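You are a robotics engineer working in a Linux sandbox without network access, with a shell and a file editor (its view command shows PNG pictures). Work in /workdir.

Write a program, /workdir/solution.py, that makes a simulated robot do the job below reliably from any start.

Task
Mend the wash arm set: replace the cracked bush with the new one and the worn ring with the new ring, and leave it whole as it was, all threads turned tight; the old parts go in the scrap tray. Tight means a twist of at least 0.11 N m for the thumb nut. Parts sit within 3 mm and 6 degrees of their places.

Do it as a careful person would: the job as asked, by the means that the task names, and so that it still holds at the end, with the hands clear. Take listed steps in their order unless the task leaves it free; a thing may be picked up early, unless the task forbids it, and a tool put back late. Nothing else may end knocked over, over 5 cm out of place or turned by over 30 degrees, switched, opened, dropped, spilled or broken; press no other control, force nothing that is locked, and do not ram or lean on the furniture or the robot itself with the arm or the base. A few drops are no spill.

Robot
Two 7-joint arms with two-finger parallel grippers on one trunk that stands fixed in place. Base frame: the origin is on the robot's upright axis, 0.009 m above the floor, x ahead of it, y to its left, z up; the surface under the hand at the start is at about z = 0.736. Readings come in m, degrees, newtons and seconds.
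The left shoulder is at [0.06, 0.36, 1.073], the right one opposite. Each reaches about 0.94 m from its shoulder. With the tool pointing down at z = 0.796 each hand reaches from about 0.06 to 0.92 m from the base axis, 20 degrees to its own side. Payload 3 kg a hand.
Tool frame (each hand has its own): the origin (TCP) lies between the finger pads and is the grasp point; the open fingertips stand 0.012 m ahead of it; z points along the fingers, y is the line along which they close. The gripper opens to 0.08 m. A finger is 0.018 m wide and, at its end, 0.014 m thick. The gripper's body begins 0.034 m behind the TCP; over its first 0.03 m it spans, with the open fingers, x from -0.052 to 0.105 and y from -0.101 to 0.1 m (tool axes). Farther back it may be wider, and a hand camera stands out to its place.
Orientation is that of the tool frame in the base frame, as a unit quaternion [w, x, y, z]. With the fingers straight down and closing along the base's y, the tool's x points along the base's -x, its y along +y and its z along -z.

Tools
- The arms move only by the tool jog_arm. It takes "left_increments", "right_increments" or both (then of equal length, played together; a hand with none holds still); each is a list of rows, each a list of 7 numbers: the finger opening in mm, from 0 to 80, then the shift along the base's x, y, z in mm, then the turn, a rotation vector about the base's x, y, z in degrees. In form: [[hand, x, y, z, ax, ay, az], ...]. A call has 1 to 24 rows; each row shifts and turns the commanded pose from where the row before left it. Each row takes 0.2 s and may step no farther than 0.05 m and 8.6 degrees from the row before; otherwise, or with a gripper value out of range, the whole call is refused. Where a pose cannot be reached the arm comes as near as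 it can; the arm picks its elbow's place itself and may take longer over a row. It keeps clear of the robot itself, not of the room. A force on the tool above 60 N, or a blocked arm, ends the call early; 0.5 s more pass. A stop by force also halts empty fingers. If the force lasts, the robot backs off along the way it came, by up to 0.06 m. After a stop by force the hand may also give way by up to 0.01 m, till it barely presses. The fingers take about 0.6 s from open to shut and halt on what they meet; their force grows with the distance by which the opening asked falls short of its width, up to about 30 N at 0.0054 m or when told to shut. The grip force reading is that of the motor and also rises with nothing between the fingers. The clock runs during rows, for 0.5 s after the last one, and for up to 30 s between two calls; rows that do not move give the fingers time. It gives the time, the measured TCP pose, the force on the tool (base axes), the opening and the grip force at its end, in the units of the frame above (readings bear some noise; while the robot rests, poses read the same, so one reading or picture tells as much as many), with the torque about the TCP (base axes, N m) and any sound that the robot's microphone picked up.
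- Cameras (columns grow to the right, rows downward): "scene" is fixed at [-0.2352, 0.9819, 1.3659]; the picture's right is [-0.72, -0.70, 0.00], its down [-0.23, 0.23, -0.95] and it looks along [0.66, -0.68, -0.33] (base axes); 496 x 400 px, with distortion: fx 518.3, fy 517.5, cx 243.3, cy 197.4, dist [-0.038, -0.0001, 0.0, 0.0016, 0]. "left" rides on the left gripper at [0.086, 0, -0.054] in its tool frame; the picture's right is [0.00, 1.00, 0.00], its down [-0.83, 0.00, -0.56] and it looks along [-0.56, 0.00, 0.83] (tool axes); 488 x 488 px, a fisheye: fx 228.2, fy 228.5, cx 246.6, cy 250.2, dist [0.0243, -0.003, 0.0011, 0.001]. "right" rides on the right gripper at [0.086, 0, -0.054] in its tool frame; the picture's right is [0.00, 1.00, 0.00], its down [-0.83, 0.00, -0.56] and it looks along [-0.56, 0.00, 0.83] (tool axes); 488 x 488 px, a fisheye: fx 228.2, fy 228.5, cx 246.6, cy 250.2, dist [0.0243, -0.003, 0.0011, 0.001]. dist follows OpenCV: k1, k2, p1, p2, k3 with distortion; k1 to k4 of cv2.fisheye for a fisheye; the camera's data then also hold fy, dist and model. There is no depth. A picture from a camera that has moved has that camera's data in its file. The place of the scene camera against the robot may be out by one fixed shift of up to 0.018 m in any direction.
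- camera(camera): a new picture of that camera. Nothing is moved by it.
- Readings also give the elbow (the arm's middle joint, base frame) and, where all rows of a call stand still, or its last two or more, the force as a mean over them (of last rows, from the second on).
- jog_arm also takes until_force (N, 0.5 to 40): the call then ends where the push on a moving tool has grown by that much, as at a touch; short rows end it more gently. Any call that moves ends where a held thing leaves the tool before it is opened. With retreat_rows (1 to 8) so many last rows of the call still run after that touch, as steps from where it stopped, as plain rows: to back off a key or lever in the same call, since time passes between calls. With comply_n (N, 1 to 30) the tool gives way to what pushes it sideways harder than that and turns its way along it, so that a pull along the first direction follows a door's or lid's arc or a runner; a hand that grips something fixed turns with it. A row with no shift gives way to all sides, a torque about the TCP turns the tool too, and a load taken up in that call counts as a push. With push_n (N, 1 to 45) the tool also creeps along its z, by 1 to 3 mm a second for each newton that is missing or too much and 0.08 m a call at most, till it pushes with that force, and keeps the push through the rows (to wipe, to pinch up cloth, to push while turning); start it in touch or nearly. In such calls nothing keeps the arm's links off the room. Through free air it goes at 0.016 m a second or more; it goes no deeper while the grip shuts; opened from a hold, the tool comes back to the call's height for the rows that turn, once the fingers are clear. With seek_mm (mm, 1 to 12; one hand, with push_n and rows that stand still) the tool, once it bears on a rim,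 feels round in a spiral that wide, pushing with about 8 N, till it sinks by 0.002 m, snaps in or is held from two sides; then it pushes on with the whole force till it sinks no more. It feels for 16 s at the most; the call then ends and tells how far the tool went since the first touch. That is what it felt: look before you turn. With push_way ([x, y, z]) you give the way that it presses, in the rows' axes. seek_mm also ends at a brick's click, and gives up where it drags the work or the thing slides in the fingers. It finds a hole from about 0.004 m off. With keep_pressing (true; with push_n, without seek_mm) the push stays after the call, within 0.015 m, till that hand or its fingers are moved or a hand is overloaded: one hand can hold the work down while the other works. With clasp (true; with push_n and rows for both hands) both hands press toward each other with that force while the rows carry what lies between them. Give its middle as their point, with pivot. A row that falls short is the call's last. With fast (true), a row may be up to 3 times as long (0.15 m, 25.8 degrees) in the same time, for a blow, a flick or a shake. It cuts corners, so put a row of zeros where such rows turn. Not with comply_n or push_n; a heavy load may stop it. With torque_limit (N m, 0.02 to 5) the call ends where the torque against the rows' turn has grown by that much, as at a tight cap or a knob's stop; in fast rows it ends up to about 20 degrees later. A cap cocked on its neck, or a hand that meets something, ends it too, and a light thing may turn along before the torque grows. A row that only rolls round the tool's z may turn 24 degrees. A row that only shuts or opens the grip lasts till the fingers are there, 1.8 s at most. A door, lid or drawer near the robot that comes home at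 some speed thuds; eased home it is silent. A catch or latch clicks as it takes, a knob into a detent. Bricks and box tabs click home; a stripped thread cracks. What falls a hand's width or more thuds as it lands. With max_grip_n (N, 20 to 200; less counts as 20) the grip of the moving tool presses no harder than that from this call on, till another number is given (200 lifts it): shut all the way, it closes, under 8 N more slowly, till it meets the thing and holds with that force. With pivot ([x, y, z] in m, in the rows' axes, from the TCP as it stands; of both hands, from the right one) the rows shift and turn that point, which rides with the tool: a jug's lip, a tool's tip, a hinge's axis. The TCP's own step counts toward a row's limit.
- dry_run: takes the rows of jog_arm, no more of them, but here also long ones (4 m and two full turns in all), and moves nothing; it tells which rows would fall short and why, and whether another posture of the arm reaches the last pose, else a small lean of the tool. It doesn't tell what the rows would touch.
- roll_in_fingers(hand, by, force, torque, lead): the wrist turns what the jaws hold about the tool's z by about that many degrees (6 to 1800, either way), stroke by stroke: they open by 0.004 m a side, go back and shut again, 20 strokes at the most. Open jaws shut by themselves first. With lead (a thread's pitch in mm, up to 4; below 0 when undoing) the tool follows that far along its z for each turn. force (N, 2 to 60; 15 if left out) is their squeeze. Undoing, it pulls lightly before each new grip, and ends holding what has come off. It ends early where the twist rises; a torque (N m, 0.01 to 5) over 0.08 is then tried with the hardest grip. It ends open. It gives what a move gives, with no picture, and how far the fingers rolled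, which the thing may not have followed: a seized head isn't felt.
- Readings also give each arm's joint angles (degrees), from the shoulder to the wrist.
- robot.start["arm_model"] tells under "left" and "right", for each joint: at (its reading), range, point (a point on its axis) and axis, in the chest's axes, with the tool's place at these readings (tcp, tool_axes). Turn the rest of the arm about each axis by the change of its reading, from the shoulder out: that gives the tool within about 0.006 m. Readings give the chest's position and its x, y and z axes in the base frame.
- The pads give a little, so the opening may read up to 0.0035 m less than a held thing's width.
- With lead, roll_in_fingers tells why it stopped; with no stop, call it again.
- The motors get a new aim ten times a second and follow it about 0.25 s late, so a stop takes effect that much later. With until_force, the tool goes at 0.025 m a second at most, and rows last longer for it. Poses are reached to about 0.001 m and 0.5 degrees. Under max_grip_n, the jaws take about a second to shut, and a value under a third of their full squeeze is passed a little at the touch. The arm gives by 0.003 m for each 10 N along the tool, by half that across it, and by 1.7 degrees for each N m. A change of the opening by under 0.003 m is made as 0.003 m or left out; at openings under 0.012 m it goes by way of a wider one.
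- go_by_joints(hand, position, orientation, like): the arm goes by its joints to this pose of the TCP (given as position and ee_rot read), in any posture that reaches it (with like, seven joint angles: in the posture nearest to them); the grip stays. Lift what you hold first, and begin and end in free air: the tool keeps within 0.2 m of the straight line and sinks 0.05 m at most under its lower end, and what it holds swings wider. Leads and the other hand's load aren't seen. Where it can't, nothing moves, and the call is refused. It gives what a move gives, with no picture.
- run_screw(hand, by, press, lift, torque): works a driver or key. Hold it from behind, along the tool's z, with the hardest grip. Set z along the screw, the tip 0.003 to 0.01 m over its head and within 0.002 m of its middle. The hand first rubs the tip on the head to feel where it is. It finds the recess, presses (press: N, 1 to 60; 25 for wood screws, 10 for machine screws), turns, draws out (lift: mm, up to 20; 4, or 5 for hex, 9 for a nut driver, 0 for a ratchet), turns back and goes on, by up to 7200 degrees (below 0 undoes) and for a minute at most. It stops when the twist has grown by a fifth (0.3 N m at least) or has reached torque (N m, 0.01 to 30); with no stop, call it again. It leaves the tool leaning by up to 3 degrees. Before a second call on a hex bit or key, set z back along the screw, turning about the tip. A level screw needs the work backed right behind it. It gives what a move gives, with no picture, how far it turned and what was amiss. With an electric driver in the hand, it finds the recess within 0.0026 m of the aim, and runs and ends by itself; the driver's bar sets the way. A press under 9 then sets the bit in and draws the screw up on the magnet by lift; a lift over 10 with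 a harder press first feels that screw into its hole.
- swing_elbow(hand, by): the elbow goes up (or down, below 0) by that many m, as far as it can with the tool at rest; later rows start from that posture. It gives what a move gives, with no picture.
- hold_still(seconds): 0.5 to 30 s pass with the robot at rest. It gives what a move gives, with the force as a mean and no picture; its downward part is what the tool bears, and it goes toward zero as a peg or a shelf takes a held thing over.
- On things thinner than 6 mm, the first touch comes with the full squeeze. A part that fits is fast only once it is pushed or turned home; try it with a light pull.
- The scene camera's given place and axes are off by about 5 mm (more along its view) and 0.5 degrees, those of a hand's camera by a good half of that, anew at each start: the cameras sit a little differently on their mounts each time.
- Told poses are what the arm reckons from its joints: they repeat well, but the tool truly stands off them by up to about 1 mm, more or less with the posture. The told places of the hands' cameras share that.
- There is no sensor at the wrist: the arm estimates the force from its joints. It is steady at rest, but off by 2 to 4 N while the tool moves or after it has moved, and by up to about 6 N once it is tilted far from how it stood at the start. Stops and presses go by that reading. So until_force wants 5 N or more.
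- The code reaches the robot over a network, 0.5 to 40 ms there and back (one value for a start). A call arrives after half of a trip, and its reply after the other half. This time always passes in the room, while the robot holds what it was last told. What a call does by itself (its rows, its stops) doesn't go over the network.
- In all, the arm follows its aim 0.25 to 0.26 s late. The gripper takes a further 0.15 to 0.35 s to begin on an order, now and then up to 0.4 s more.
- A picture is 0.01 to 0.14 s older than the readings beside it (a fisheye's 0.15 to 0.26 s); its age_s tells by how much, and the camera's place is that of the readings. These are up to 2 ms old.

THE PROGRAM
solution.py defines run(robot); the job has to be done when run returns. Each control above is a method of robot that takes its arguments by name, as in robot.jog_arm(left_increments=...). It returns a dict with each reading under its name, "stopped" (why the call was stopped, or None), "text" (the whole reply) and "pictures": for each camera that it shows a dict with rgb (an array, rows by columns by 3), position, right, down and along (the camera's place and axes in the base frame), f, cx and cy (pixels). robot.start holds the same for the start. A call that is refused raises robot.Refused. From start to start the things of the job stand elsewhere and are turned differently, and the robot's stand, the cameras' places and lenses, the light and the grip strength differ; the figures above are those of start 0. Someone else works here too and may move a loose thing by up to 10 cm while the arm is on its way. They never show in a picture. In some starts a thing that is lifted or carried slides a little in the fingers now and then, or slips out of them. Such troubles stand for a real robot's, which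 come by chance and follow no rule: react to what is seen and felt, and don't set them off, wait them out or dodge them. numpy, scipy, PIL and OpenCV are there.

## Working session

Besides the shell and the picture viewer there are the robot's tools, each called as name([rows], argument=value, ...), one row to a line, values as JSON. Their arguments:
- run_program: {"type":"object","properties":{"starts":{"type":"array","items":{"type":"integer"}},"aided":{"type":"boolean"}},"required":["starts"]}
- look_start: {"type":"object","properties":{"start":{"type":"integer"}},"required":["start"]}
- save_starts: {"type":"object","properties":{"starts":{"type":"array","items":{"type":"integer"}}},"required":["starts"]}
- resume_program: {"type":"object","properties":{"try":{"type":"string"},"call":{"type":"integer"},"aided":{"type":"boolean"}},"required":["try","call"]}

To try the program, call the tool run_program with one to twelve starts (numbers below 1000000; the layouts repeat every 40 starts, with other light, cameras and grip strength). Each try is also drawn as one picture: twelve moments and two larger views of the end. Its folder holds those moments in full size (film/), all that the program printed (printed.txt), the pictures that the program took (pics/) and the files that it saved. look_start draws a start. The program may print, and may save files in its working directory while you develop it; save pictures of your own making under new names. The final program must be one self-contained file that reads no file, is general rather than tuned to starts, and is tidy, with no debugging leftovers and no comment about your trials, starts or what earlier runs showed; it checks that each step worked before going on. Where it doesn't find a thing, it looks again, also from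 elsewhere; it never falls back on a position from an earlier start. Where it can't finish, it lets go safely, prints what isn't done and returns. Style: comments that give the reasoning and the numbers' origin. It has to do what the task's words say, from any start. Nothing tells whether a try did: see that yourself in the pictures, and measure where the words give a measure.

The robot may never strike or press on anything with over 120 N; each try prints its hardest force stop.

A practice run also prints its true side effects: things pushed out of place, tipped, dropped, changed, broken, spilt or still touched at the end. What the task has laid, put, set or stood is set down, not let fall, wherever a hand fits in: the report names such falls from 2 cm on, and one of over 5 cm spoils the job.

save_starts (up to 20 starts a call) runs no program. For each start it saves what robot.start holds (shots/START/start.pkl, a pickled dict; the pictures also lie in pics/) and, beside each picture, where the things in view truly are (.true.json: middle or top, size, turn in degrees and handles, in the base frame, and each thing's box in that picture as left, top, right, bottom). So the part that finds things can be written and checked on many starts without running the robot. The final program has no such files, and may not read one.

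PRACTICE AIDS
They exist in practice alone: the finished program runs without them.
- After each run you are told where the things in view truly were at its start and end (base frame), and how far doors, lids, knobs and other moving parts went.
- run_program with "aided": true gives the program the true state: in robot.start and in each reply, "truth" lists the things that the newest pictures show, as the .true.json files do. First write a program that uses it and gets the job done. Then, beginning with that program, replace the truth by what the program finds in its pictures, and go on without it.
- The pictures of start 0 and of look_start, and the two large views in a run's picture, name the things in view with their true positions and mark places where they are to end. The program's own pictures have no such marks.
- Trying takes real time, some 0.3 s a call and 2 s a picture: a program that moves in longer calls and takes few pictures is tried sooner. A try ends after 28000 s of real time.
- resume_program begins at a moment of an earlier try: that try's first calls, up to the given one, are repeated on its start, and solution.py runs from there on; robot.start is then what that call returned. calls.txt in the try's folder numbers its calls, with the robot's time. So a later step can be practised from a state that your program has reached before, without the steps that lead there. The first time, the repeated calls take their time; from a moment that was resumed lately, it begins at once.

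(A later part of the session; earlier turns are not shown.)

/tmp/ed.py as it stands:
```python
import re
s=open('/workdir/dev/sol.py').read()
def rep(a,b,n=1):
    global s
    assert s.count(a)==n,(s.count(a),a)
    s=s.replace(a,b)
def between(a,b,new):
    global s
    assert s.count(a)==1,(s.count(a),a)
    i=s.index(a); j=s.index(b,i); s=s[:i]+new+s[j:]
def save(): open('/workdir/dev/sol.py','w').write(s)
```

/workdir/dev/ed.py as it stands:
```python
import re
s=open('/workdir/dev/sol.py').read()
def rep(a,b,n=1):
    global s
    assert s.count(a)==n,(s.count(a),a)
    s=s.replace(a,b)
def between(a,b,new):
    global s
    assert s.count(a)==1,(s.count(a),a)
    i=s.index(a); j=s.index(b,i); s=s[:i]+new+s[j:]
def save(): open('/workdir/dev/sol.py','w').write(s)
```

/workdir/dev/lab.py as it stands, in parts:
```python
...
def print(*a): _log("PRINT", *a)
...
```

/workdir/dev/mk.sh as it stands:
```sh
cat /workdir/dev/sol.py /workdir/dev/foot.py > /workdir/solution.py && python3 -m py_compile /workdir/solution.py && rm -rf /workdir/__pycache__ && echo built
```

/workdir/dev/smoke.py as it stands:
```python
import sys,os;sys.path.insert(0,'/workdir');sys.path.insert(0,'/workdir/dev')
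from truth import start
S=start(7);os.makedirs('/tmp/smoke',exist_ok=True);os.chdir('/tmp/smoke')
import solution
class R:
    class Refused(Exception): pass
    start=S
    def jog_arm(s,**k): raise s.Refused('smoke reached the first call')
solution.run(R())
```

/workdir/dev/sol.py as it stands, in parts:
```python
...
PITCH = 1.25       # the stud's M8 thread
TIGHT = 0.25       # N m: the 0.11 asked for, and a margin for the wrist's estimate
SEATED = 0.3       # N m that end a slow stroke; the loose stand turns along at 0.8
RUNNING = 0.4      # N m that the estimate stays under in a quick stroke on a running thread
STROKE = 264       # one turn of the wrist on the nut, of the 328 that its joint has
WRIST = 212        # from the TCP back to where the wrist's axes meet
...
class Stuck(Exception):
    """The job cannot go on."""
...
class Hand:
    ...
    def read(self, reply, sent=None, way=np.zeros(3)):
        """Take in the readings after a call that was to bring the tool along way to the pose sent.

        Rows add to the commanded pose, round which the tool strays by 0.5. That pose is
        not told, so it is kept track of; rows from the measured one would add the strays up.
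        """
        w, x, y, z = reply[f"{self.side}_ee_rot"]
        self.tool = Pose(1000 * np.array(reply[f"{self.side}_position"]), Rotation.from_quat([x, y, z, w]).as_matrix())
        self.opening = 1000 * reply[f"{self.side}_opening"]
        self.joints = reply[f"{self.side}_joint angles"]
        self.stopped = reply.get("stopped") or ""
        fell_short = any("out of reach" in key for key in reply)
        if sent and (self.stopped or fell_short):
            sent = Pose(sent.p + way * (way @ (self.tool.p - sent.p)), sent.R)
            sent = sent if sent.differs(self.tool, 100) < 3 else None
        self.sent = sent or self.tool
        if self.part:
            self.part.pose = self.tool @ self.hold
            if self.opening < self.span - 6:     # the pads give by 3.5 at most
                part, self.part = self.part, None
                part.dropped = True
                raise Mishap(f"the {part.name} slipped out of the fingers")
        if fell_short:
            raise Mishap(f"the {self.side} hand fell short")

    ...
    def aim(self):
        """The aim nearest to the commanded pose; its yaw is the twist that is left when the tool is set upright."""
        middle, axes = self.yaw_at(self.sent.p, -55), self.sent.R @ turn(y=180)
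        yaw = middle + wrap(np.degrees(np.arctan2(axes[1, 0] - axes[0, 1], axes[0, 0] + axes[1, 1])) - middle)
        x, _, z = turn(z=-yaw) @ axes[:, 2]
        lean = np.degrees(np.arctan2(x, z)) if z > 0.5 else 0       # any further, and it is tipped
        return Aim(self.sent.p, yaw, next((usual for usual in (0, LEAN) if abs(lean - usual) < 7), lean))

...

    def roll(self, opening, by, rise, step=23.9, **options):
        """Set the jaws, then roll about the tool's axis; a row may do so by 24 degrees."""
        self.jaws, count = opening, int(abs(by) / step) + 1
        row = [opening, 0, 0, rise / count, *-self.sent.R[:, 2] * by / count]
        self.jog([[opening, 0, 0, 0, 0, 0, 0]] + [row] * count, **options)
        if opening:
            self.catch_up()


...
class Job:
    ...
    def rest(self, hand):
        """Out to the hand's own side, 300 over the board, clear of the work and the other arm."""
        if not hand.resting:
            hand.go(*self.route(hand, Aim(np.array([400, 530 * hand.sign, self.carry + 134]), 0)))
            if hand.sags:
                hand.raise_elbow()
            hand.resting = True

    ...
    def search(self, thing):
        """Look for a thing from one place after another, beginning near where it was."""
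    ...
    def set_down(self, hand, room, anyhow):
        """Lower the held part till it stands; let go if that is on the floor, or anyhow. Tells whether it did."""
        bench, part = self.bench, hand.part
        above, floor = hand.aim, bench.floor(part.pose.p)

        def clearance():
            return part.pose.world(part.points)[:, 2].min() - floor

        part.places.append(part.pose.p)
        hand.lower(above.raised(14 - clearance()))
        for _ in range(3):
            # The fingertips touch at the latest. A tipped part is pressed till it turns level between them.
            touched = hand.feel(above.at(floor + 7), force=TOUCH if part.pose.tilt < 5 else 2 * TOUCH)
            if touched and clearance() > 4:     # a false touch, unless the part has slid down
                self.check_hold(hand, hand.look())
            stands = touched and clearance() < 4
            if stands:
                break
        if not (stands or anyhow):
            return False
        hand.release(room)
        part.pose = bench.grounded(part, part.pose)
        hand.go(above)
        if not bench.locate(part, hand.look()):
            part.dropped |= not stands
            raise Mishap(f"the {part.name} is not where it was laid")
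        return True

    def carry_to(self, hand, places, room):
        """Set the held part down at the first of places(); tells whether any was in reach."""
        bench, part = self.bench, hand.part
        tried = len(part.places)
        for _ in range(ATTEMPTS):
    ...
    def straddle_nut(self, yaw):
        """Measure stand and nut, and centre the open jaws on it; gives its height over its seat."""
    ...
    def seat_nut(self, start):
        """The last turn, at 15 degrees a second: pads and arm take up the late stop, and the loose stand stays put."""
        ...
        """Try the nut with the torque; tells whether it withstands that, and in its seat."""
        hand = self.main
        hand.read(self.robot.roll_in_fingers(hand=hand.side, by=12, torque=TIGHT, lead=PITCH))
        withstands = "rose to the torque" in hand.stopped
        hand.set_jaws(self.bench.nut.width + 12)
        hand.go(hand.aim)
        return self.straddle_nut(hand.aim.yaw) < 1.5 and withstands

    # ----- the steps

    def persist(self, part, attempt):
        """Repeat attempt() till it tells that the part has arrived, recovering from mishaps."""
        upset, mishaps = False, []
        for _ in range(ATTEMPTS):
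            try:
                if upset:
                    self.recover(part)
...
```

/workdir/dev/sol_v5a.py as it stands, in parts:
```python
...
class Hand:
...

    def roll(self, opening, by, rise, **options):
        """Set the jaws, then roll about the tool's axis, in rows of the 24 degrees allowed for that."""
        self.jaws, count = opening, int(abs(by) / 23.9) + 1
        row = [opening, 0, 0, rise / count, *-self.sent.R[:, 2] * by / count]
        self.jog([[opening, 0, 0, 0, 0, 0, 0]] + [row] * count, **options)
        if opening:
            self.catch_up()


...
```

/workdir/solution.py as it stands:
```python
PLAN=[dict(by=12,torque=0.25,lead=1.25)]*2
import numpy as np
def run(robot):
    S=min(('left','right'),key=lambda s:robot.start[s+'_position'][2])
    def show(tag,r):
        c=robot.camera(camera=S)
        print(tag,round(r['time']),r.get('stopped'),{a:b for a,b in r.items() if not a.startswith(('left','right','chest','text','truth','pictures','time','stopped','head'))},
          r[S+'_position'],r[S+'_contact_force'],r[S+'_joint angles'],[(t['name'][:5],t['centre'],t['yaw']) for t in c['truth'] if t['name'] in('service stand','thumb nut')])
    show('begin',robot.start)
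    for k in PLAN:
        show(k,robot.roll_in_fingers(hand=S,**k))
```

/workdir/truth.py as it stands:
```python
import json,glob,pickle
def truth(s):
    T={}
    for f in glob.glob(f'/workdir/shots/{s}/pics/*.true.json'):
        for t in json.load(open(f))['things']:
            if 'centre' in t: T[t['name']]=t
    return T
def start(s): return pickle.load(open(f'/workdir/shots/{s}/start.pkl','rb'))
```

resume_program(try="031_start113", call=279, aided=true)

```text
start 113: the program ran to its end; ended at 484 s after 5 calls; force stops 2, the hardest at 60 N; side effects: none; picture: runs/033_start113/film.png
truly, at the start (base frame, m): new bush middle [0.518, 0.27, 0.76], turned 176.0 degrees; grey wash arm middle [0.728, 0.044, 0.822], turned -83.0 degrees; new ring middle [0.607, 0.195, 0.759], turned -174.0 degrees; steel rinse arm middle [0.728, 0.044, 0.861], turned -83.0 degrees; thumb nut middle [0.728, 0.044, 0.883], turned -83.0 degrees; cracked bush middle [0.728, 0.044, 0.8], turned -83.0 degrees; worn ring middle [0.728, 0.044, 0.843], turned -83.0 degrees; scrap tray top [0.663, -0.277, 0.756], turned -83.0 degrees; scrap tray middle [0.663, -0.277, 0.767], turned -83.0 degrees; service stand middle [0.728, 0.044, 0.819], turned -83.0 degrees; green kit board middle [0.698, 0.04, 0.749], turned -83.0 degrees
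truly, at the end (base frame, m): new bush middle [0.727, 0.043, 0.8], turned 102.0 degrees; grey wash arm middle [0.727, 0.043, 0.822], turned -83.0 degrees; new ring middle [0.727, 0.044, 0.843], turned 171.0 degrees; steel rinse arm middle [0.727, 0.044, 0.861], turned -83.0 degrees; thumb nut middle [0.727, 0.044, 0.883], turned 154.0 degrees; cracked bush middle [0.661, -0.267, 0.764], turned -82.0 degrees; worn ring middle [0.667, -0.313, 0.763], turned -157.0 degrees; scrap tray top [0.663, -0.277, 0.756], turned -83.0 degrees; service stand middle [0.727, 0.044, 0.819], turned -83.0 degrees; green kit board middle [0.698, 0.04, 0.749], turned -83.0 degrees; wash arm leaflet middle [0.97, 0.075, 0.879], turned -83.0 degrees; scrap tray middle [0.663, -0.277, 0.767], turned -83.0 degrees
begin 457 None {'stops so far': '2, the hardest at 60 N', 'arm_model': {'left': {'at': [-0.15, -10.15, 3.85, 133.1, 0.89, 56.96, 3.09], 'range': [[-164.0, 164.0], [-99.0, 99.0], [-164.0, 164.0], [6.0, 174.0], [-164.0, 164.0], [-33.0, 179.0], [-209.0, 119.0]], 'point': [[0.06, 0.36, 0.0], [0.06, 0.36, 0.0], [0.0043, 0.3599, 0.3111], [0.0853, 0.3545, 0.3256], [0.4517, 0.3329, 0.1858], [0.4517, 0.3329, 0.1858], [0.5397, 0.3279, 0.0789]], 'axis': [[0.0, 0.0, -1.0], [-0.0026, 1.0, 0.0], [0.1763, 0.0005, -0.9843], [0.0635, 0.9979, 0.0118], [-0.8376, 0.0468, 0.5442], [0.055, 0.9985, -0.0013], [-0.0012, 0.0013, 1.0]], 'slides': [False, False, False, False, False, False, False], 'tcp': [0.5399, 0.3278, -0.0211], 'tool_axes': [[-1.0, 0.0011, -0.0012], [0.0011, 1.0, -0.0013], [0.0012, -0.0013, -1.0]]}, 'right': {'at': [9.27, -11.84, 6.85, 132.5, 1.62, 59.3, 15.13], 'range': [[-164.0, 164.0], [-99.0, 99.0], [-164.0, 164.0], [6.0, 174.0], [-164.0, 164.0], [-33.0, 179.0], [-209.0, 119.0]], 'point':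 [[0.06, -0.36, 0.0], [0.06, -0.36, 0.0], [-0.004, -0.3704, 0.3093], [0.0735, -0.3478, 0.3261], [0.4322, -0.2483, 0.2008], [0.4322, -0.2483, 0.2008], [0.5171, -0.2254, 0.0937]], 'axis': [[0.0, 0.0, 1.0], [-0.1611, 0.9869, 0.0], [-0.2025, -0.0331, 0.9787], [-0.2751, 0.9611, -0.0245], [0.8298, 0.2245, -0.511], [-0.2613, 0.9653, -0.0001], [-0.0005, -0.0003, -1.0]], 'slides': [False, False, False, False, False, False, False], 'tcp': [0.5171, -0.2254, -0.0063], 'tool_axes': [[-1.0, -0.0002, 0.0005], [-0.0002, 1.0, -0.0003], [-0.0005, -0.0003, -1.0]]}}} [0.7272, 0.0434, 0.8915] [0.9, 2.7, -0.8] [22.7, 45.4, 3.6, 77.5, -2.7, 57.1, 78.3] [('thumb', [0.727, 0.043, 0.883], 152.0), ('servi', [0.727, 0.043, 0.819], -83.0)]
{'by': 12, 'torque': 0.25, 'lead': 1.25} 470 the twist at the wrist rose to the torque asked for {'stops so far': '2, the hardest at 60 N', 'fingers rolled': 1.0, 'strokes': 2} [0.7268, 0.043, 0.8913] [3.7, 3.8, -0.6] [22.6, 45.4, 3.8, 77.3, -3.0, 57.4, 76.3] [('thumb', [0.727, 0.043, 0.883], 154.0), ('servi', [0.727, 0.043, 0.819], -83.0)]
{'by': 12, 'torque': 0.25, 'lead': 1.25} 484 the twist at the wrist rose to the torque asked for {'stops so far': '2, the hardest at 60 N', 'fingers rolled': 1.0, 'strokes': 2} [0.727, 0.0433, 0.8911] [2.4, 0.9, 0.0] [22.3, 45.5, 4.2, 77.3, -3.3, 57.3, 73.3] [('thumb', [0.727, 0.044, 0.883], 154.0), ('servi', [0.727, 0.044, 0.819], -83.0)]
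```

resume_program(try="031_start116", call=283, aided=true)

```text
start 116: the program ran to its end; ended at 488 s after 5 calls; force stops 0; side effects: none; picture: runs/034_start116/film.png
truly, at the start (base frame, m): new bush middle [0.675, 0.013, 0.768], turned -87.0 degrees; grey wash arm middle [0.76, -0.158, 0.83], turned -104.0 degrees; new ring middle [0.633, 0.12, 0.767], turned 99.0 degrees; steel rinse arm middle [0.76, -0.158, 0.869], turned -104.0 degrees; thumb nut middle [0.76, -0.158, 0.89], turned -104.0 degrees; cracked bush middle [0.76, -0.158, 0.808], turned -104.0 degrees; worn ring middle [0.76, -0.158, 0.851], turned -104.0 degrees; scrap tray top [0.583, -0.434, 0.764], turned -104.0 degrees; scrap tray middle [0.583, -0.434, 0.775], turned -104.0 degrees
truly, at the end (base frame, m): new bush middle [0.759, -0.157, 0.808], turned -102.0 degrees; grey wash arm middle [0.759, -0.158, 0.83], turned -104.0 degrees; new ring middle [0.759, -0.158, 0.851], turned 98.0 degrees; steel rinse arm middle [0.76, -0.158, 0.869], turned -104.0 degrees; thumb nut middle [0.759, -0.158, 0.89], turned -87.0 degrees; cracked bush middle [0.581, -0.447, 0.772], turned -131.0 degrees; worn ring middle [0.592, -0.399, 0.771], turned -103.0 degrees; scrap tray top [0.583, -0.434, 0.764], turned -104.0 degrees; service stand middle [0.759, -0.158, 0.827], turned -104.0 degrees; green kit board middle [0.731, -0.151, 0.757], turned -104.0 degrees; wash arm leaflet middle [0.997, -0.218, 0.887], turned -104.0 degrees; scrap tray middle [0.583, -0.434, 0.775], turned -104.0 degrees
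begin 475 None {'arm_model': {'left': {'at': [39.84, -24.77, 8.48, 131.35, 3.7, 73.21, 46.42], 'range': [[-164.0, 164.0], [-99.0, 99.0], [-164.0, 164.0], [6.0, 174.0], [-164.0, 164.0], [-33.0, 179.0], [-209.0, 119.0]], 'point': [[0.06, 0.36, 0.0], [0.06, 0.36, 0.0], [-0.0417, 0.4448, 0.2869], [0.0074, 0.388, 0.3211], [0.2731, 0.1005, 0.2891], [0.2731, 0.1005, 0.2891], [0.3337, 0.0367, 0.1821]], 'axis': [[0.0, 0.0, -1.0], [0.6407, 0.7678, 0.0], [0.3217, -0.2685, -0.908], [0.7365, 0.6737, 0.0618], [-0.6593, 0.6943, 0.2887], [0.7251, 0.6886, -0.0001], [0.0, 0.0001, 1.0]], 'slides': [False, False, False, False, False, False, False], 'tcp': [0.3337, 0.0367, 0.0821], 'tool_axes': [[-1.0, 0.001, 0.0], [0.001, 1.0, -0.0001], [0.0, -0.0001, -1.0]]}, 'right': {'at': [0.63, -25.93, -2.15, 133.62, -0.92, 72.41, -0.97], 'range': [[-164.0, 164.0], [-99.0, 99.0], [-164.0, 164.0], [6.0, 174.0], [-164.0, 164.0], [-33.0, 179.0], [-209.0, 119.0]], 'point': [[0.06, -0.36, 0.0], [0.06, -0.36, 0.0], [-0.0782, -0.3615, 0.2842], [-0.004, -0.3638, 0.3202], [0.3868, -0.3721, 0.2821], [0.3868, -0.3721, 0.2821], [0.4746, -0.3736, 0.1749]], 'axis': [[0.0, 0.0, 1.0], [-0.0109, 0.9999, 0.0], [-0.4373, -0.0048, 0.8993], [0.0229, 0.9996, 0.0164], [0.9525, -0.0168, -0.3041], [0.018, 0.9998, 0.0012], [-0.0019, 0.0012, -1.0]], 'slides': [False, False, False, False, False, False, False], 'tcp': [0.4744, -0.3734, 0.0749], 'tool_axes': [[-1.0, 0.001, 0.0019], [0.001, 1.0, 0.0012], [-0.0019, 0.0012, -1.0]]}}} [0.7591, -0.1581, 0.897] [-0.5, 1.9, -1.4] [-10.0, 48.9, 35.8, 80.2, -30.5, 60.4, -172.0] [('thumb', [0.759, -0.158, 0.89], -63.0), ('servi', [0.759, -0.158, 0.827], -104.0)]
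{'by': 12, 'torque': 0.25, 'lead': 1.25} 481 None {'fingers rolled': 12.0, 'strokes': 1} [0.7589, -0.1579, 0.8967] [-0.8, 0.1, -0.6] [-8.6, 48.2, 33.7, 80.3, -28.6, 59.9, -160.3] [('thumb', [0.759, -0.158, 0.89], -75.0), ('servi', [0.759, -0.158, 0.827], -104.0)]
{'by': 12, 'torque': 0.25, 'lead': 1.25} 488 None {'fingers rolled': 12.0, 'strokes': 1} [0.7589, -0.158, 0.8967] [-0.8, 0.1, -1.1] [-7.2, 47.5, 31.7, 80.5, -26.9, 59.4, -149.1] [('thumb', [0.759, -0.158, 0.89], -87.0), ('servi', [0.759, -0.158, 0.827], -104.0)]
```

```bash
cd /workdir; cat > dev/rt3.py <<'E'
import numpy as np
def run(robot):
    S=min(('left','right'),key=lambda s:robot.start[s+'_position'][2]); key=S+'_increments'
    def show(tag,r):
        c=robot.camera(camera=S)
        print(tag,round(r['time']),(r.get('stopped') or '')[:45],{a:b for a,b in r.items() if not a.startswith(('left','right','chest','text','truth','pictures','time','stopped','head','arm_m'))},
          r[S+'_moment'][2],r[S+'_joint angles'][-1],[(t['name'][:5],t['yaw']) for t in c['truth'] if t['name'] in('service stand','thumb nut')])
    show('begin',robot.start)
    for k in PLAN:
        if 'n' in k: show(k,robot.jog_arm(**{key:[[k.get('o',0),0,0,0,0,0,0]]*k.get('still',1)+[[k.get('o',0),0,0,0,0,0,-k['step']]]*k['n']},**({'torque_limit':k['lim']} if 'lim' in k else {})))
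        else: show(k,robot.roll_in_fingers(hand=S,**k))
E
(echo "PLAN=[dict(n=23,step=2.96,lim=0.3),dict(n=3,step=-23,o=48)]+[dict(by=12,torque=0.25,lead=1.25)]*2+[dict(n=1,step=2)]*5"; cat dev/rt3.py) > solution.py
```

```text
(no output)
```

resume_program(try="031_start116", call=283, aided=true)

```text
start 116: the program ran to its end; ended at 517 s after 19 calls; force stops 0; side effects: sa nut is still touched; picture: runs/035_start116/film.png
truly, at the start (base frame, m): new bush middle [0.675, 0.013, 0.768], turned -87.0 degrees; grey wash arm middle [0.76, -0.158, 0.83], turned -104.0 degrees; new ring middle [0.633, 0.12, 0.767], turned 99.0 degrees; steel rinse arm middle [0.76, -0.158, 0.869], turned -104.0 degrees; thumb nut middle [0.76, -0.158, 0.89], turned -104.0 degrees; cracked bush middle [0.76, -0.158, 0.808], turned -104.0 degrees; worn ring middle [0.76, -0.158, 0.851], turned -104.0 degrees; scrap tray top [0.583, -0.434, 0.764], turned -104.0 degrees; scrap tray middle [0.583, -0.434, 0.775], turned -104.0 degrees
truly, at the end (base frame, m): new bush middle [0.759, -0.157, 0.808], turned -106.0 degrees; grey wash arm middle [0.759, -0.158, 0.83], turned -108.0 degrees; new ring middle [0.759, -0.158, 0.851], turned 94.0 degrees; steel rinse arm middle [0.759, -0.158, 0.869], turned -108.0 degrees; thumb nut middle [0.759, -0.158, 0.89], turned -127.0 degrees; cracked bush middle [0.581, -0.447, 0.772], turned -131.0 degrees; worn ring middle [0.592, -0.399, 0.771], turned -103.0 degrees; scrap tray top [0.583, -0.434, 0.764], turned -104.0 degrees; service stand middle [0.759, -0.158, 0.827], turned -108.0 degrees; green kit board middle [0.731, -0.151, 0.757], turned -104.0 degrees; wash arm leaflet middle [0.997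, -0.218, 0.887], turned -104.0 degrees; scrap tray middle [0.583, -0.434, 0.775], turned -104.0 degrees
begin 475  {} 0.17 -172.0 [('thumb', -63.0), ('servi', -104.0)]
{'n': 23, 'step': 2.96, 'lim': 0.3} 482 stopped in row 24 (right hand): the torque gr {} 0.0 -114.8 [('thumb', -124.0), ('servi', -106.0)]
{'n': 3, 'step': -23, 'o': 48} 484  {} -0.13 -179.6 [('thumb', -124.0), ('servi', -106.0)]
{'by': 12, 'torque': 0.25, 'lead': 1.25} 497 the twist at the wrist rose to the torque ask {'fingers rolled': 2.0, 'strokes': 2} 0.11 -175.9 [('thumb', -123.0), ('servi', -106.0)]
{'by': 12, 'torque': 0.25, 'lead': 1.25} 512 the twist at the wrist rose to the torque ask {'fingers rolled': 1.0, 'strokes': 2} 0.11 -169.6 [('thumb', -123.0), ('servi', -106.0)]
{'n': 1, 'step': 2} 513  {} 0.26 -168.2 [('thumb', -125.0), ('servi', -106.0)]
{'n': 1, 'step': 2} 514  {} 0.87 -167.1 [('thumb', -126.0), ('servi', -106.0)]
{'n': 1, 'step': 2} 515  {} 0.65 -165.1 [('thumb', -127.0), ('servi', -108.0)]
{'n': 1, 'step': 2} 516  {} 0.87 -163.4 [('thumb', -127.0), ('servi', -108.0)]
{'n': 1, 'step': 2} 517  {} 0.52 -161.0 [('thumb', -127.0), ('servi', -108.0)]
```

```bash
cd /workdir; (echo "PLAN=[dict(by=20,torque=0.25,lead=1.25),dict(n=1,step=6),dict(n=1,step=6),dict(n=1,step=-20,o=48),dict(by=12,torque=0.25,lead=1.25,force=40),dict(n=1,step=6),dict(n=1,step=-20,o=48),dict(by=12,torque=0.25,lead=1.25),dict(n=1,step=6),dict(n=0,step=0,o=48),dict(by=12,torque=0.25,lead=1.25),dict(n=1,step=6),dict(n=1,step=-20,o=48),dict(by=30,torque=0.25,lead=1.25)]"; cat dev/rt3.py) > solution.py
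```

```text
(no output)
```

resume_program(try="031_start110", call=279, aided=true)

```text
start 110: the program ran to its end; ended at 540 s after 29 calls; force stops 0; side effects: none; picture: runs/036_start110/film.png
truly, at the start (base frame, m): new bush middle [0.763, 0.045, 0.769], turned 100.0 degrees; grey wash arm middle [0.78, -0.19, 0.831], turned -103.0 degrees; new ring middle [0.814, -0.025, 0.768], turned -103.0 degrees; steel rinse arm middle [0.78, -0.19, 0.87], turned -103.0 degrees; thumb nut middle [0.78, -0.19, 0.891], turned -103.0 degrees; cracked bush middle [0.78, -0.19, 0.809], turned -103.0 degrees; worn ring middle [0.78, -0.19, 0.852], turned -103.0 degrees; scrap tray top [0.609, -0.469, 0.765], turned -103.0 degrees; scrap tray middle [0.609, -0.469, 0.776], turned -103.0 degrees
truly, at the end (base frame, m): new bush middle [0.78, -0.189, 0.809], turned 53.0 degrees; grey wash arm middle [0.781, -0.189, 0.831], turned -103.0 degrees; new ring middle [0.78, -0.19, 0.852], turned -51.0 degrees; steel rinse arm middle [0.781, -0.19, 0.87], turned -103.0 degrees; thumb nut middle [0.78, -0.19, 0.891], turned -130.0 degrees; cracked bush middle [0.606, -0.487, 0.773], turned -129.0 degrees; scrap tray top [0.609, -0.469, 0.765], turned -103.0 degrees; service stand middle [0.78, -0.19, 0.827], turned -103.0 degrees; green kit board middle [0.751, -0.183, 0.758], turned -103.0 degrees; wash arm leaflet middle [1.019, -0.244, 0.887], turned -103.0 degrees; scrap tray middle [0.609, -0.469, 0.776], turned -103.0 degrees
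begin 460  {} -0.13 -174.0 [('thumb', -131.0), ('servi', -103.0)]
{'by': 20, 'torque': 0.25, 'lead': 1.25} 474 the twist at the wrist rose to the torque ask {'fingers rolled': 8.0, 'strokes': 2} -0.11 -157.2 [('thumb', -132.0), ('servi', -103.0)]
{'n': 1, 'step': 6} 476  {} 0.81 -153.4 [('thumb', -133.0), ('servi', -103.0)]
{'n': 1, 'step': 6} 477  {} 0.68 -147.5 [('thumb', -132.0), ('servi', -103.0)]
{'n': 1, 'step': -20, 'o': 48} 478  {} -0.02 -164.8 [('thumb', -132.0), ('servi', -103.0)]
{'by': 12, 'torque': 0.25, 'lead': 1.25, 'force': 40} 492 the twist at the wrist rose to the torque ask {'fingers rolled': 1.0, 'strokes': 2} -0.06 -158.3 [('thumb', -130.0), ('servi', -103.0)]
{'n': 1, 'step': 6} 493  {} 0.97 -154.5 [('thumb', -133.0), ('servi', -103.0)]
{'n': 1, 'step': -20, 'o': 48} 494  {} -0.1 -171.5 [('thumb', -132.0), ('servi', -103.0)]
{'by': 12, 'torque': 0.25, 'lead': 1.25} 508  {'fingers rolled': 12.0, 'strokes': 2} -0.03 -159.6 [('thumb', -132.0), ('servi', -103.0)]
{'n': 1, 'step': 6} 510  {} 0.74 -155.2 [('thumb', -133.0), ('servi', -103.0)]
{'n': 0, 'step': 0, 'o': 48} 511  {} -0.08 -153.8 [('thumb', -132.0), ('servi', -103.0)]
{'by': 12, 'torque': 0.25, 'lead': 1.25} 524 the twist at the wrist rose to the torque ask {'fingers rolled': 1.0, 'strokes': 2} -0.08 -150.9 [('thumb', -130.0), ('servi', -103.0)]
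{'n': 1, 'step': 6} 526  {} 0.71 -146.7 [('thumb', -133.0), ('servi', -103.0)]
{'n': 1, 'step': -20, 'o': 48} 527  {} -0.08 -164.2 [('thumb', -132.0), ('servi', -103.0)]
{'by': 30, 'torque': 0.25, 'lead': 1.25} 540 the twist at the wrist rose to the torque ask {'fingers rolled': 2.0, 'strokes': 2} -0.13 -154.2 [('thumb', -130.0), ('servi', -103.0)]
```

```bash
cd /workdir/dev; python3 - <<'E'
exec(open('ed.py').read())
rep('''    def roll(self, opening, by, rise, step=23.9, **options):
        """Set the jaws, then roll about the tool's axis; a row may do so by 24 degrees."""
        self.jaws, count = opening, int(abs(by) / step) + 1
''','''    def roll(self, opening, by, rise, **options):
        """Set the jaws, then roll about the tool's axis, in rows of the 24 degrees allowed for that."""
        self.jaws, count = opening, int(abs(by) / 23.9) + 1
''')
between('''        for _ in range(3):
            self.seat_nut(start)''',"    # ----- the steps",'''        for _ in range(3):
            tight = self.tighten()
            hand.roll(nut.width + 12, start - hand.aim.yaw, 0)
            if self.straddle_nut(start) < 1.5 and tight:
                return
        raise Stuck("the thumb nut does not come tight in its seat")

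    def tighten(self):
        """One stroke in steps, till the nut twice in a row withstands the twist; tells whether it did.

        The twist reads steadily only at rest. Pads and arm take up a step of 4, so the loose stand stays put.
        """
        hand, withstood = self.main, False
        for _ in range(STROKE // 4):
            by = 1 if withstood else 4
            hand.roll(0, -by, -PITCH * by / 360)
            if withstood and hand.twist > TIGHT:
                return True
            withstood = hand.twist > TIGHT
        return False

''')
rep('''TIGHT = 0.25       # N m: the 0.11 asked for, and a margin for the wrist's estimate
SEATED = 0.3       # N m that end a slow stroke; the loose stand turns along at 0.8
RUNNING = 0.4      # N m that the estimate stays under in a quick stroke on a running thread
''','''TIGHT = 0.38       # N m: the 0.11 asked for, the 0.2 that the arm's estimate may be off, and a margin
RUNNING = 0.4      # N m by which that estimate swings on a running thread; the loose stand turns along at 0.7
''')
rep('''        self.joints = reply[f"{self.side}_joint angles"]
''','''        self.joints = reply[f"{self.side}_joint angles"]
        self.twist = reply[f"{self.side}_moment"][2]
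''')
save()
E
grep -n "contact_force" foot.py
```

```text
45:                     "F", np.array(rep[side + "_contact_force"]), "M", [round(float(x), 2) for x in rep[side + "_moment"]], (rep.get("stopped") or "")[:160], rep.get("heard") or "",
```

```bash
cd /workdir/dev; sh mk.sh; python3 smoke.py | tail -1; python3 - <<'E'
import re,glob,numpy as np
# z moment at rest with upright tool in earlier logged runs
v=[]
for f in glob.glob('/workdir/runs/0[23][40]_*/log.txt'):
    m=[float(x.split(',')[2]) for l in open(f) for x in re.findall(r' M \[([^\]]*)\]',l) if "'torque_limit': 0.4" in l and 'stopped' not in l]
    if m: v.append((f[14:25],min(m),max(m)))
print(v)
E
```

```text
built
[0] While taking the right hand away: smoke reached the first call.
[('024_start42', -0.14, 0.05), ('030_start30', -0.03, 0.2), ('024_start65', 0.13, 0.37), ('020_start69', -0.14, 0.04), ('024_start46', -0.06, 0.22), ('020_start76', -0.23, -0.07), ('020_start72', -0.15, 0.16), ('020_start66', -0.21, 0.04), ('030_start26', -0.21, 0.12), ('024_start47', -0.09, 0.04), ('024_start44', -0.07, 0.21), ('020_start64', -0.04, 0.13), ('020_start65', 0.15, 0.34), ('024_start48', -0.17, 0.06), ('030_start24', -0.1, 0.07), ('024_start41', -0.05, 0.17), ('024_start49', -0.07, 0.2), ('020_start77', -0.06, 0.14), ('024_start50', -0.08, 0.15), ('024_start45', 0.0, 0.23), ('030_start95', -0.08, 0.12), ('030_start23', -0.24, 0.18), ('020_start73', -0.13, 0.13), ('020_start79', -0.24, 0.04), ('020_start71', -0.14, 0.02), ('020_start78', -0.25, 0.03), ('024_start43', -0.05, 0.1), ('024_start40', -0.26, 0.04), ('030_start27', -0.09, 0.12), ('030_start29', -0.18, 0.04), ('020_start58', -0.16, 0.08), ('030_start28', -0.25, -0.02)]
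```

run_program(starts=[113,110,116,50,115,95,32,35], aided=true)

```text
start 113: the program ran to its end; ended at 543 s after 358 calls; force stops 0; side effects: none; picture: runs/037_start113/film.png
truly, at the start (base frame, m): new bush middle [0.518, 0.27, 0.76], turned 176.0 degrees; grey wash arm middle [0.728, 0.044, 0.822], turned -83.0 degrees; new ring middle [0.607, 0.195, 0.759], turned -174.0 degrees; steel rinse arm middle [0.728, 0.044, 0.861], turned -83.0 degrees; thumb nut middle [0.728, 0.044, 0.883], turned -83.0 degrees; cracked bush middle [0.728, 0.044, 0.8], turned -83.0 degrees; worn ring middle [0.728, 0.044, 0.843], turned -83.0 degrees; scrap tray top [0.663, -0.277, 0.756], turned -83.0 degrees; scrap tray middle [0.663, -0.277, 0.767], turned -83.0 degrees; service stand middle [0.728, 0.044, 0.819], turned -83.0 degrees; green kit board middle [0.698, 0.04, 0.749], turned -83.0 degrees
truly, at the end (base frame, m): new bush middle [0.728, 0.043, 0.8], turned 95.0 degrees; grey wash arm middle [0.728, 0.043, 0.822], turned -84.0 degrees; new ring middle [0.728, 0.044, 0.843], turned 170.0 degrees; steel rinse arm middle [0.728, 0.044, 0.861], turned -84.0 degrees; thumb nut middle [0.728, 0.044, 0.883], turned 154.0 degrees; cracked bush middle [0.663, -0.267, 0.764], turned -82.0 degrees; worn ring middle [0.669, -0.312, 0.763], turned -157.0 degrees; scrap tray top [0.663, -0.277, 0.756], turned -83.0 degrees
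[280] Trying again: the new bush slipped out of the fingers.
[540] Done: the set is whole and tight, and the old parts are in the tray.

start 110: the program ran to its end; ended at 485 s after 328 calls; force stops 0; side effects: none; picture: runs/037_start110/film.png
truly, at the start (base frame, m): new bush middle [0.763, 0.045, 0.769], turned 100.0 degrees; grey wash arm middle [0.78, -0.19, 0.831], turned -103.0 degrees; new ring middle [0.814, -0.025, 0.768], turned -103.0 degrees; steel rinse arm middle [0.78, -0.19, 0.87], turned -103.0 degrees; thumb nut middle [0.78, -0.19, 0.891], turned -103.0 degrees; cracked bush middle [0.78, -0.19, 0.809], turned -103.0 degrees; worn ring middle [0.78, -0.19, 0.852], turned -103.0 degrees; scrap tray top [0.609, -0.469, 0.765], turned -103.0 degrees; scrap tray middle [0.609, -0.469, 0.776], turned -103.0 degrees
truly, at the end (base frame, m): new bush middle [0.78, -0.189, 0.809], turned 53.0 degrees; grey wash arm middle [0.781, -0.188, 0.831], turned -102.0 degrees; new ring middle [0.78, -0.19, 0.852], turned -152.0 degrees; steel rinse arm middle [0.78, -0.188, 0.87], turned -103.0 degrees; thumb nut middle [0.78, -0.189, 0.891], turned 116.0 degrees; cracked bush middle [0.606, -0.48, 0.773], turned -115.0 degrees; worn ring middle [0.618, -0.435, 0.772], turned -103.0 degrees; scrap tray top [0.609, -0.468, 0.765], turned -103.0 degrees; scrap tray middle [0.609, -0.468, 0.776], turned -103.0 degrees
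[209] Trying again: the cracked bush is not where it was.
[483] Done: the set is whole and tight, and the old parts are in the tray.

start 116: the program ran to its end; ended at 507 s after 349 calls; force stops 0; side effects: none; picture: runs/037_start116/film.png
truly, at the start (base frame, m): new bush middle [0.675, 0.013, 0.768], turned -87.0 degrees; grey wash arm middle [0.76, -0.158, 0.83], turned -104.0 degrees; new ring middle [0.633, 0.12, 0.767], turned 99.0 degrees; steel rinse arm middle [0.76, -0.158, 0.869], turned -104.0 degrees; thumb nut middle [0.76, -0.158, 0.89], turned -104.0 degrees; cracked bush middle [0.76, -0.158, 0.808], turned -104.0 degrees; worn ring middle [0.76, -0.158, 0.851], turned -104.0 degrees; scrap tray top [0.583, -0.434, 0.764], turned -104.0 degrees; scrap tray middle [0.583, -0.434, 0.775], turned -104.0 degrees
truly, at the end (base frame, m): new bush middle [0.76, -0.157, 0.808], turned -103.0 degrees; grey wash arm middle [0.76, -0.157, 0.83], turned -105.0 degrees; new ring middle [0.76, -0.157, 0.851], turned 97.0 degrees; steel rinse arm middle [0.76, -0.157, 0.869], turned -105.0 degrees; thumb nut middle [0.76, -0.158, 0.89], turned 151.0 degrees; cracked bush middle [0.581, -0.447, 0.772], turned -129.0 degrees; worn ring middle [0.593, -0.4, 0.771], turned -104.0 degrees; scrap tray top [0.583, -0.433, 0.764], turned -104.0 degrees; scrap tray middle [0.583, -0.433, 0.775], turned -104.0 degrees; red crew t-shirt middle [0.679, -0.718, 0.798], its own corners (two of the hem, then the upper outer ends) [[0.586, -0.703, 0.757], [0.693, -0.702, 0.756], [0.569, -0.823, 0.766], [0.626, -0.643, 0.755]], the middle of its top edge [0.778, -0.775, 0.759], 12% lying open
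[504] Done: the set is whole and tight, and the old parts are in the tray.

start 50: the program ran to its end; ended at 459 s after 297 calls; force stops 0; side effects: none; picture: runs/037_start50/film.png
truly, at the start (base frame, m): new bush middle [0.551, 0.298, 0.76], turned -104.0 degrees; grey wash arm middle [0.706, 0.071, 0.822], turned -94.0 degrees; new ring middle [0.514, 0.214, 0.759], turned -36.0 degrees; steel rinse arm middle [0.706, 0.071, 0.861], turned -94.0 degrees; thumb nut middle [0.706, 0.071, 0.882], turned -94.0 degrees; cracked bush middle [0.706, 0.071, 0.8], turned -94.0 degrees; worn ring middle [0.706, 0.071, 0.843], turned -94.0 degrees; scrap tray top [0.582, -0.232, 0.756], turned -94.0 degrees; scrap tray middle [0.582, -0.232, 0.767], turned -94.0 degrees; service stand middle [0.706, 0.071, 0.819], turned -94.0 degrees; red crew t-shirt middle [0.728, -0.494, 0.79], its own corners (two of the hem, then the upper outer ends) [[0.634, -0.496, 0.749], [0.739, -0.476, 0.748], [0.64, -0.617, 0.758], [0.663, -0.43, 0.747]], the middle of its top edge [0.836, -0.532, 0.751], 12% lying open; green kit board middle [0.676, 0.073, 0.749], turned -94.0 degrees; wash arm leaflet middle [0.95, 0.056, 0.879], turned -94.0 degrees
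truly, at the end (base frame, m): new bush middle [0.706, 0.072, 0.8], turned 165.0 degrees; grey wash arm middle [0.706, 0.072, 0.822], turned -98.0 degrees; new ring middle [0.706, 0.072, 0.843], turned -130.0 degrees; steel rinse arm middle [0.705, 0.071, 0.861], turned -97.0 degrees; thumb nut middle [0.705, 0.072, 0.882], turned 137.0 degrees; cracked bush middle [0.58, -0.243, 0.764], turned -61.0 degrees; worn ring middle [0.584, -0.195, 0.763], turned -94.0 degrees; scrap tray top [0.582, -0.232, 0.756], turned -94.0 degrees; red crew t-shirt middle [0.728, -0.494, 0.79], its own corners (two of the hem, then the upper outer ends) [[0.634, -0.496, 0.749], [0.739, -0.476, 0.748], [0.64, -0.617, 0.758], [0.663, -0.43, 0.747]], the middle of its top edge [0.836, -0.532, 0.751], 12% lying open
[456] Done: the set is whole and tight, and the old parts are in the tray.

start 115: the program ran to its end; ended at 451 s after 291 calls; force stops 0; side effects: none; picture: runs/037_start115/film.png
truly, at the start (base frame, m): new bush middle [0.704, 0.1, 0.764], turned -60.0 degrees; grey wash arm middle [0.793, -0.036, 0.826], turned -99.0 degrees; new ring middle [0.645, 0.143, 0.763], turned -170.0 degrees; steel rinse arm middle [0.793, -0.036, 0.865], turned -99.0 degrees; thumb nut middle [0.793, -0.036, 0.887], turned -99.0 degrees; cracked bush middle [0.793, -0.036, 0.804], turned -99.0 degrees; worn ring middle [0.793, -0.036, 0.847], turned -99.0 degrees; scrap tray top [0.643, -0.327, 0.76], turned -99.0 degrees; scrap tray middle [0.643, -0.327, 0.771], turned -99.0 degrees; green kit board middle [0.763, -0.031, 0.753], turned -99.0 degrees; service stand middle [0.793, -0.036, 0.823], turned -99.0 degrees
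truly, at the end (base frame, m): new bush middle [0.79, -0.034, 0.804], turned -70.0 degrees; grey wash arm middle [0.789, -0.035, 0.826], turned -95.0 degrees; new ring middle [0.789, -0.035, 0.847], turned -170.0 degrees; steel rinse arm middle [0.789, -0.035, 0.865], turned -96.0 degrees; thumb nut middle [0.789, -0.034, 0.887], turned 156.0 degrees; cracked bush middle [0.64, -0.338, 0.768], turned -158.0 degrees; worn ring middle [0.647, -0.29, 0.767], turned -97.0 degrees; scrap tray top [0.643, -0.327, 0.76], turned -99.0 degrees; scrap tray middle [0.643, -0.327, 0.771], turned -99.0 degrees
[449] Done: the set is whole and tight, and the old parts are in the tray.

start 95: the program ran to its end; ended at 488 s after 320 calls; force stops 0; side effects: none; picture: runs/037_start95/film.png
truly, at the start (base frame, m): new bush middle [0.538, 0.198, 0.751], turned -176.0 degrees; grey wash arm middle [0.717, 0.005, 0.813], turned -87.0 degrees; new ring middle [0.638, 0.169, 0.75], turned -11.0 degrees; steel rinse arm middle [0.717, 0.005, 0.852], turned -87.0 degrees; thumb nut middle [0.717, 0.005, 0.873], turned -87.0 degrees; cracked bush middle [0.717, 0.005, 0.791], turned -87.0 degrees; worn ring middle [0.717, 0.005, 0.834], turned -87.0 degrees; scrap tray top [0.627, -0.31, 0.747], turned -87.0 degrees; scrap tray middle [0.627, -0.31, 0.758], turned -87.0 degrees; green kit board middle [0.687, 0.003, 0.74], turned -87.0 degrees; service stand middle [0.717, 0.005, 0.81], turned -87.0 degrees
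truly, at the end (base frame, m): new bush middle [0.717, 0.004, 0.791], turned 84.0 degrees; grey wash arm middle [0.717, 0.004, 0.813], turned -88.0 degrees; new ring middle [0.717, 0.004, 0.834], turned -31.0 degrees; steel rinse arm middle [0.716, 0.004, 0.852], turned -87.0 degrees; thumb nut middle [0.717, 0.005, 0.873], turned 151.0 degrees; cracked bush middle [0.625, -0.294, 0.755], turned 153.0 degrees; worn ring middle [0.628, -0.344, 0.754], turned -147.0 degrees; scrap tray top [0.627, -0.31, 0.747], turned -87.0 degrees; scrap tray middle [0.627, -0.31, 0.758], turned -87.0 degrees
[486] Done: the set is whole and tight, and the old parts are in the tray.

start 32: the program ran to its end; ended at 543 s after 365 calls; force stops 0; side effects: none; picture: runs/037_start32/film.png
truly, at the start (base frame, m): new bush middle [0.737, 0.203, 0.768], turned 99.0 degrees; grey wash arm middle [0.767, -0.038, 0.83], turned -100.0 degrees; new ring middle [0.622, 0.206, 0.767], turned 32.0 degrees; steel rinse arm middle [0.767, -0.038, 0.869], turned -100.0 degrees; thumb nut middle [0.767, -0.038, 0.89], turned -100.0 degrees; cracked bush middle [0.767, -0.038, 0.808], turned -100.0 degrees; worn ring middle [0.767, -0.038, 0.851], turned -100.0 degrees; scrap tray top [0.609, -0.325, 0.764], turned -100.0 degrees; scrap tray middle [0.609, -0.325, 0.775], turned -100.0 degrees; green kit board middle [0.737, -0.033, 0.757], turned -100.0 degrees; service stand middle [0.767, -0.038, 0.826], turned -100.0 degrees
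truly, at the end (base frame, m): new bush middle [0.768, -0.037, 0.808], turned 44.0 degrees; grey wash arm middle [0.767, -0.037, 0.83], turned -100.0 degrees; new ring middle [0.768, -0.037, 0.851], turned 32.0 degrees; steel rinse arm middle [0.768, -0.037, 0.869], turned -100.0 degrees; thumb nut middle [0.768, -0.037, 0.89], turned -22.0 degrees; cracked bush middle [0.607, -0.336, 0.772], turned -94.0 degrees; worn ring middle [0.618, -0.288, 0.771], turned -88.0 degrees; scrap tray top [0.61, -0.325, 0.764], turned -100.0 degrees; scrap tray middle [0.61, -0.325, 0.775], turned -100.0 degrees; red crew t-shirt middle [0.724, -0.602, 0.797], its own corners (two of the hem, then the upper outer ends) [[0.631, -0.593, 0.757], [0.738, -0.586, 0.755], [0.623, -0.715, 0.766], [0.667, -0.531, 0.755]], the middle of its top edge [0.827, -0.653, 0.758], 12% lying open
[177] Trying again: the grey wash arm slipped out of the fingers.
[248] Trying again: the cracked bush is not where it was.
[540] Done: the set is whole and tight, and the old parts are in the tray.

start 35: the program ran to its end; ended at 489 s after 315 calls; force stops 0; side effects: none; picture: runs/037_start35/film.png
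truly, at the start (base frame, m): new bush middle [0.704, 0.1, 0.764], turned -60.0 degrees; grey wash arm middle [0.793, -0.036, 0.826], turned -99.0 degrees; new ring middle [0.645, 0.143, 0.763], turned -170.0 degrees; steel rinse arm middle [0.793, -0.036, 0.865], turned -99.0 degrees; thumb nut middle [0.793, -0.036, 0.887], turned -99.0 degrees; cracked bush middle [0.793, -0.036, 0.804], turned -99.0 degrees; worn ring middle [0.793, -0.036, 0.847], turned -99.0 degrees; scrap tray top [0.643, -0.327, 0.76], turned -99.0 degrees; scrap tray middle [0.643, -0.327, 0.771], turned -99.0 degrees; red crew t-shirt middle [0.766, -0.6, 0.794], its own corners (two of the hem, then the upper outer ends) [[0.672, -0.594, 0.754], [0.778, -0.584, 0.752], [0.667, -0.716, 0.762], [0.706, -0.531, 0.752]], the middle of its top edge [0.87, -0.648, 0.755], 12% lying open
truly, at the end (base frame, m): new bush middle [0.791, -0.037, 0.804], turned -74.0 degrees; grey wash arm middle [0.791, -0.037, 0.826], turned -100.0 degrees; new ring middle [0.791, -0.037, 0.847], turned -173.0 degrees; steel rinse arm middle [0.791, -0.037, 0.865], turned -101.0 degrees; thumb nut middle [0.791, -0.037, 0.887], turned -137.0 degrees; cracked bush middle [0.641, -0.338, 0.768], turned -173.0 degrees; worn ring middle [0.648, -0.29, 0.767], turned -112.0 degrees; scrap tray top [0.643, -0.327, 0.76], turned -99.0 degrees; scrap tray middle [0.643, -0.327, 0.771], turned -99.0 degrees
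[486] Done: the set is whole and tight, and the old parts are in the tray.
```

```bash
cd /workdir; cat > dev/tw.py <<'E'
import re,glob,sys,numpy as np
for f in sorted(glob.glob('/workdir/runs/%s/log.txt'%sys.argv[1])):
    L=open(f).read().split('\n'); i=max(k for k,l in enumerate(L) if '> screw_on' in l)
    out=[]
    for l in L[i:]:
        m=re.search(r' o +([0-9.]+) F.* M \[([^\]]*)\]',l)
        if '> line_up' in l: break
        if m: out.append(('o' if float(m[1])>42 else 'Q' if 'torque_limit' in l else '')+'%d'%round(100*float(m[2].split(',')[2])))
    print(f[14:26],' '.join(out))
E
python3 dev/tw.py '037*'; python3 dev/tw.py '02[04]_start65'; grep -l "stops so far" runs/*/log.txt
```

```text
037_start110 -1 o-1 Q-8 o4 Q-7 o-8 Q1 o-3 Q-4 o-3 Q-4 o-13 Q-1 o-2 o-3 Q-8 o-9 -5 -4 -1 -2 -4 -2 1 -3 -9 -4 -4 -3 -9 -12 -8 -5 2 -6 -9 -9 -12 -2 0 -1 2 -8 -1 -2 -5 -2 0 -2 -2 -6 -11 -14 -10 -9 -5 -3 -10 -8 11 8 5 3 32 78 93 o-7 o-6
037_start113 4 o5 Q15 o11 Q-5 o9 Q3 o8 Q16 o6 Q2 o1 Q0 o-1 Q11 o9 o3 -8 4 11 9 2 15 11 9 7 4 2 -7 6 0 0 7 5 7 -1 11 -3 -1 0 15 2 -1 7 12 11 10 -2 14 -2 8 16 9 -2 -2 12 1 14 4 10 -3 -5 10 10 5 10 -3 4 1 18 14 12 3 20 21 15 19 84 88 o6 o15
037_start115 6 o12 Q6 o6 Q-4 o5 o-2 Q-11 o14 Q9 o13 Q2 o11 Q7 o11 Q9 o5 -1 -1 8 7 17 6 11 8 14 11 -1 14 17 1 7 10 3 17 18 4 11 -1 6 16 1 19 20 11 18 28 88 90 o-7 o-4
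037_start116 26 o14 o26 Q20 o8 Q20 o-6 Q9 o14 Q3 o7 Q12 o2 Q15 o5 Q15 o24 o31 13 10 11 13 10 5 12 -2 17 29 31 39 36 33 20 20 19 21 27 23 18 22 27 23 36 27 32 23 27 26 16 24 21 12 11 26 24 23 21 25 19 17 19 13 -1 1 13 8 11 3 -6 -11 -7 3 8 -4 -3 -6 -12 -13 -3 -14 -7 -11 -7 -6 o-10 -7 2 11 17 18 16 8 11 16 24 30 19 14 9 7 6 13 14 6 1 4 12 16 75 99 o-3 o13
037_start32/ -4 o-17 o-10 Q-28 o-23 Q-3 o-16 Q-15 o-12 Q-16 o-16 Q-26 o-13 Q-18 o-17 Q-3 o-22 o-5 -24 -8 -28 -23 -25 -14 -10 -20 -25 -19 -17 -14 -24 -7 -15 -8 -27 -25 -8 -20 -3 -16 -14 -17 -5 -19 -22 -18 -30 -11 -3 -18 -6 -25 -20 -18 -11 -7 -29 -25 -21 -20 -26 -9 -25 -21 -8 -32 -22 -20 -19 -26 -17 -15 -5 -19 -23 -6 -26 4 -18 -20 -7 -19 -20 -6 o0 2 -19 -18 0 1 -7 1 -3 -4 5 11 101 78 o-13 o-23
037_start35/ 14 o-6 Q13 o-1 Q3 o-1 Q21 o10 Q18 o-11 Q3 o3 o16 Q16 o17 Q10 o3 -18 3 26 -2 -2 6 -6 -2 8 3 -25 -17 17 6 4 4 17 1 22 23 10 -1 -3 -2 4 0 11 12 10 10 -5 -5 9 17 4 11 17 -1 -6 5 -5 30 26 13 2 61 65 o14 o0
037_start50/ -4 o-6 Q7 o12 Q6 o12 Q9 o-2 Q-1 o-2 o12 Q9 o3 Q7 o3 Q3 o2 11 3 4 9 15 7 12 8 -9 -2 5 11 1 10 0 9 6 10 3 16 17 1 12 14 -9 13 3 10 10 -9 10 10 4 19 19 13 17 4 78 65 o-1 o-1
037_start95/ 8 o-7 Q7 o-1 Q-8 o-1 Q8 o-7 Q-7 o12 Q-3 o-15 Q-1 o2 Q11 o8 5 12 7 -3 3 -8 -17 -17 -12 -15 -4 16 -4 -3 -7 -2 2 -9 -4 2 -3 8 -2 -11 -3 -15 -6 11 -4 1 1 -11 -8 -3 1 5 20 0 149 163 o2 o6
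020_start65/ 28 o21 o21 o28 o31 o30 o28 o24 o6 o14 o21 o31 o11 o18 o36 o33 o18 o25 o36 o42 o39 o19 o25 24 21 27 7 24 9 29 24 o25 o22 o38 o26 o30 30 21 20 24 33 32 32 9 o13 o33 o28 27 36 32 20 23 28 o30 o23 o25
024_start65/ 30 o18 Q21 o27 Q22 o17 Q37 o22 Q25 o37 Q24 o21 Q28 o24 o24 o25 o24 o21 o21 o20 o31 o33 o31 o17
runs/015_start28/log.txt
runs/022_start1/log.txt
runs/022_start3/log.txt
```

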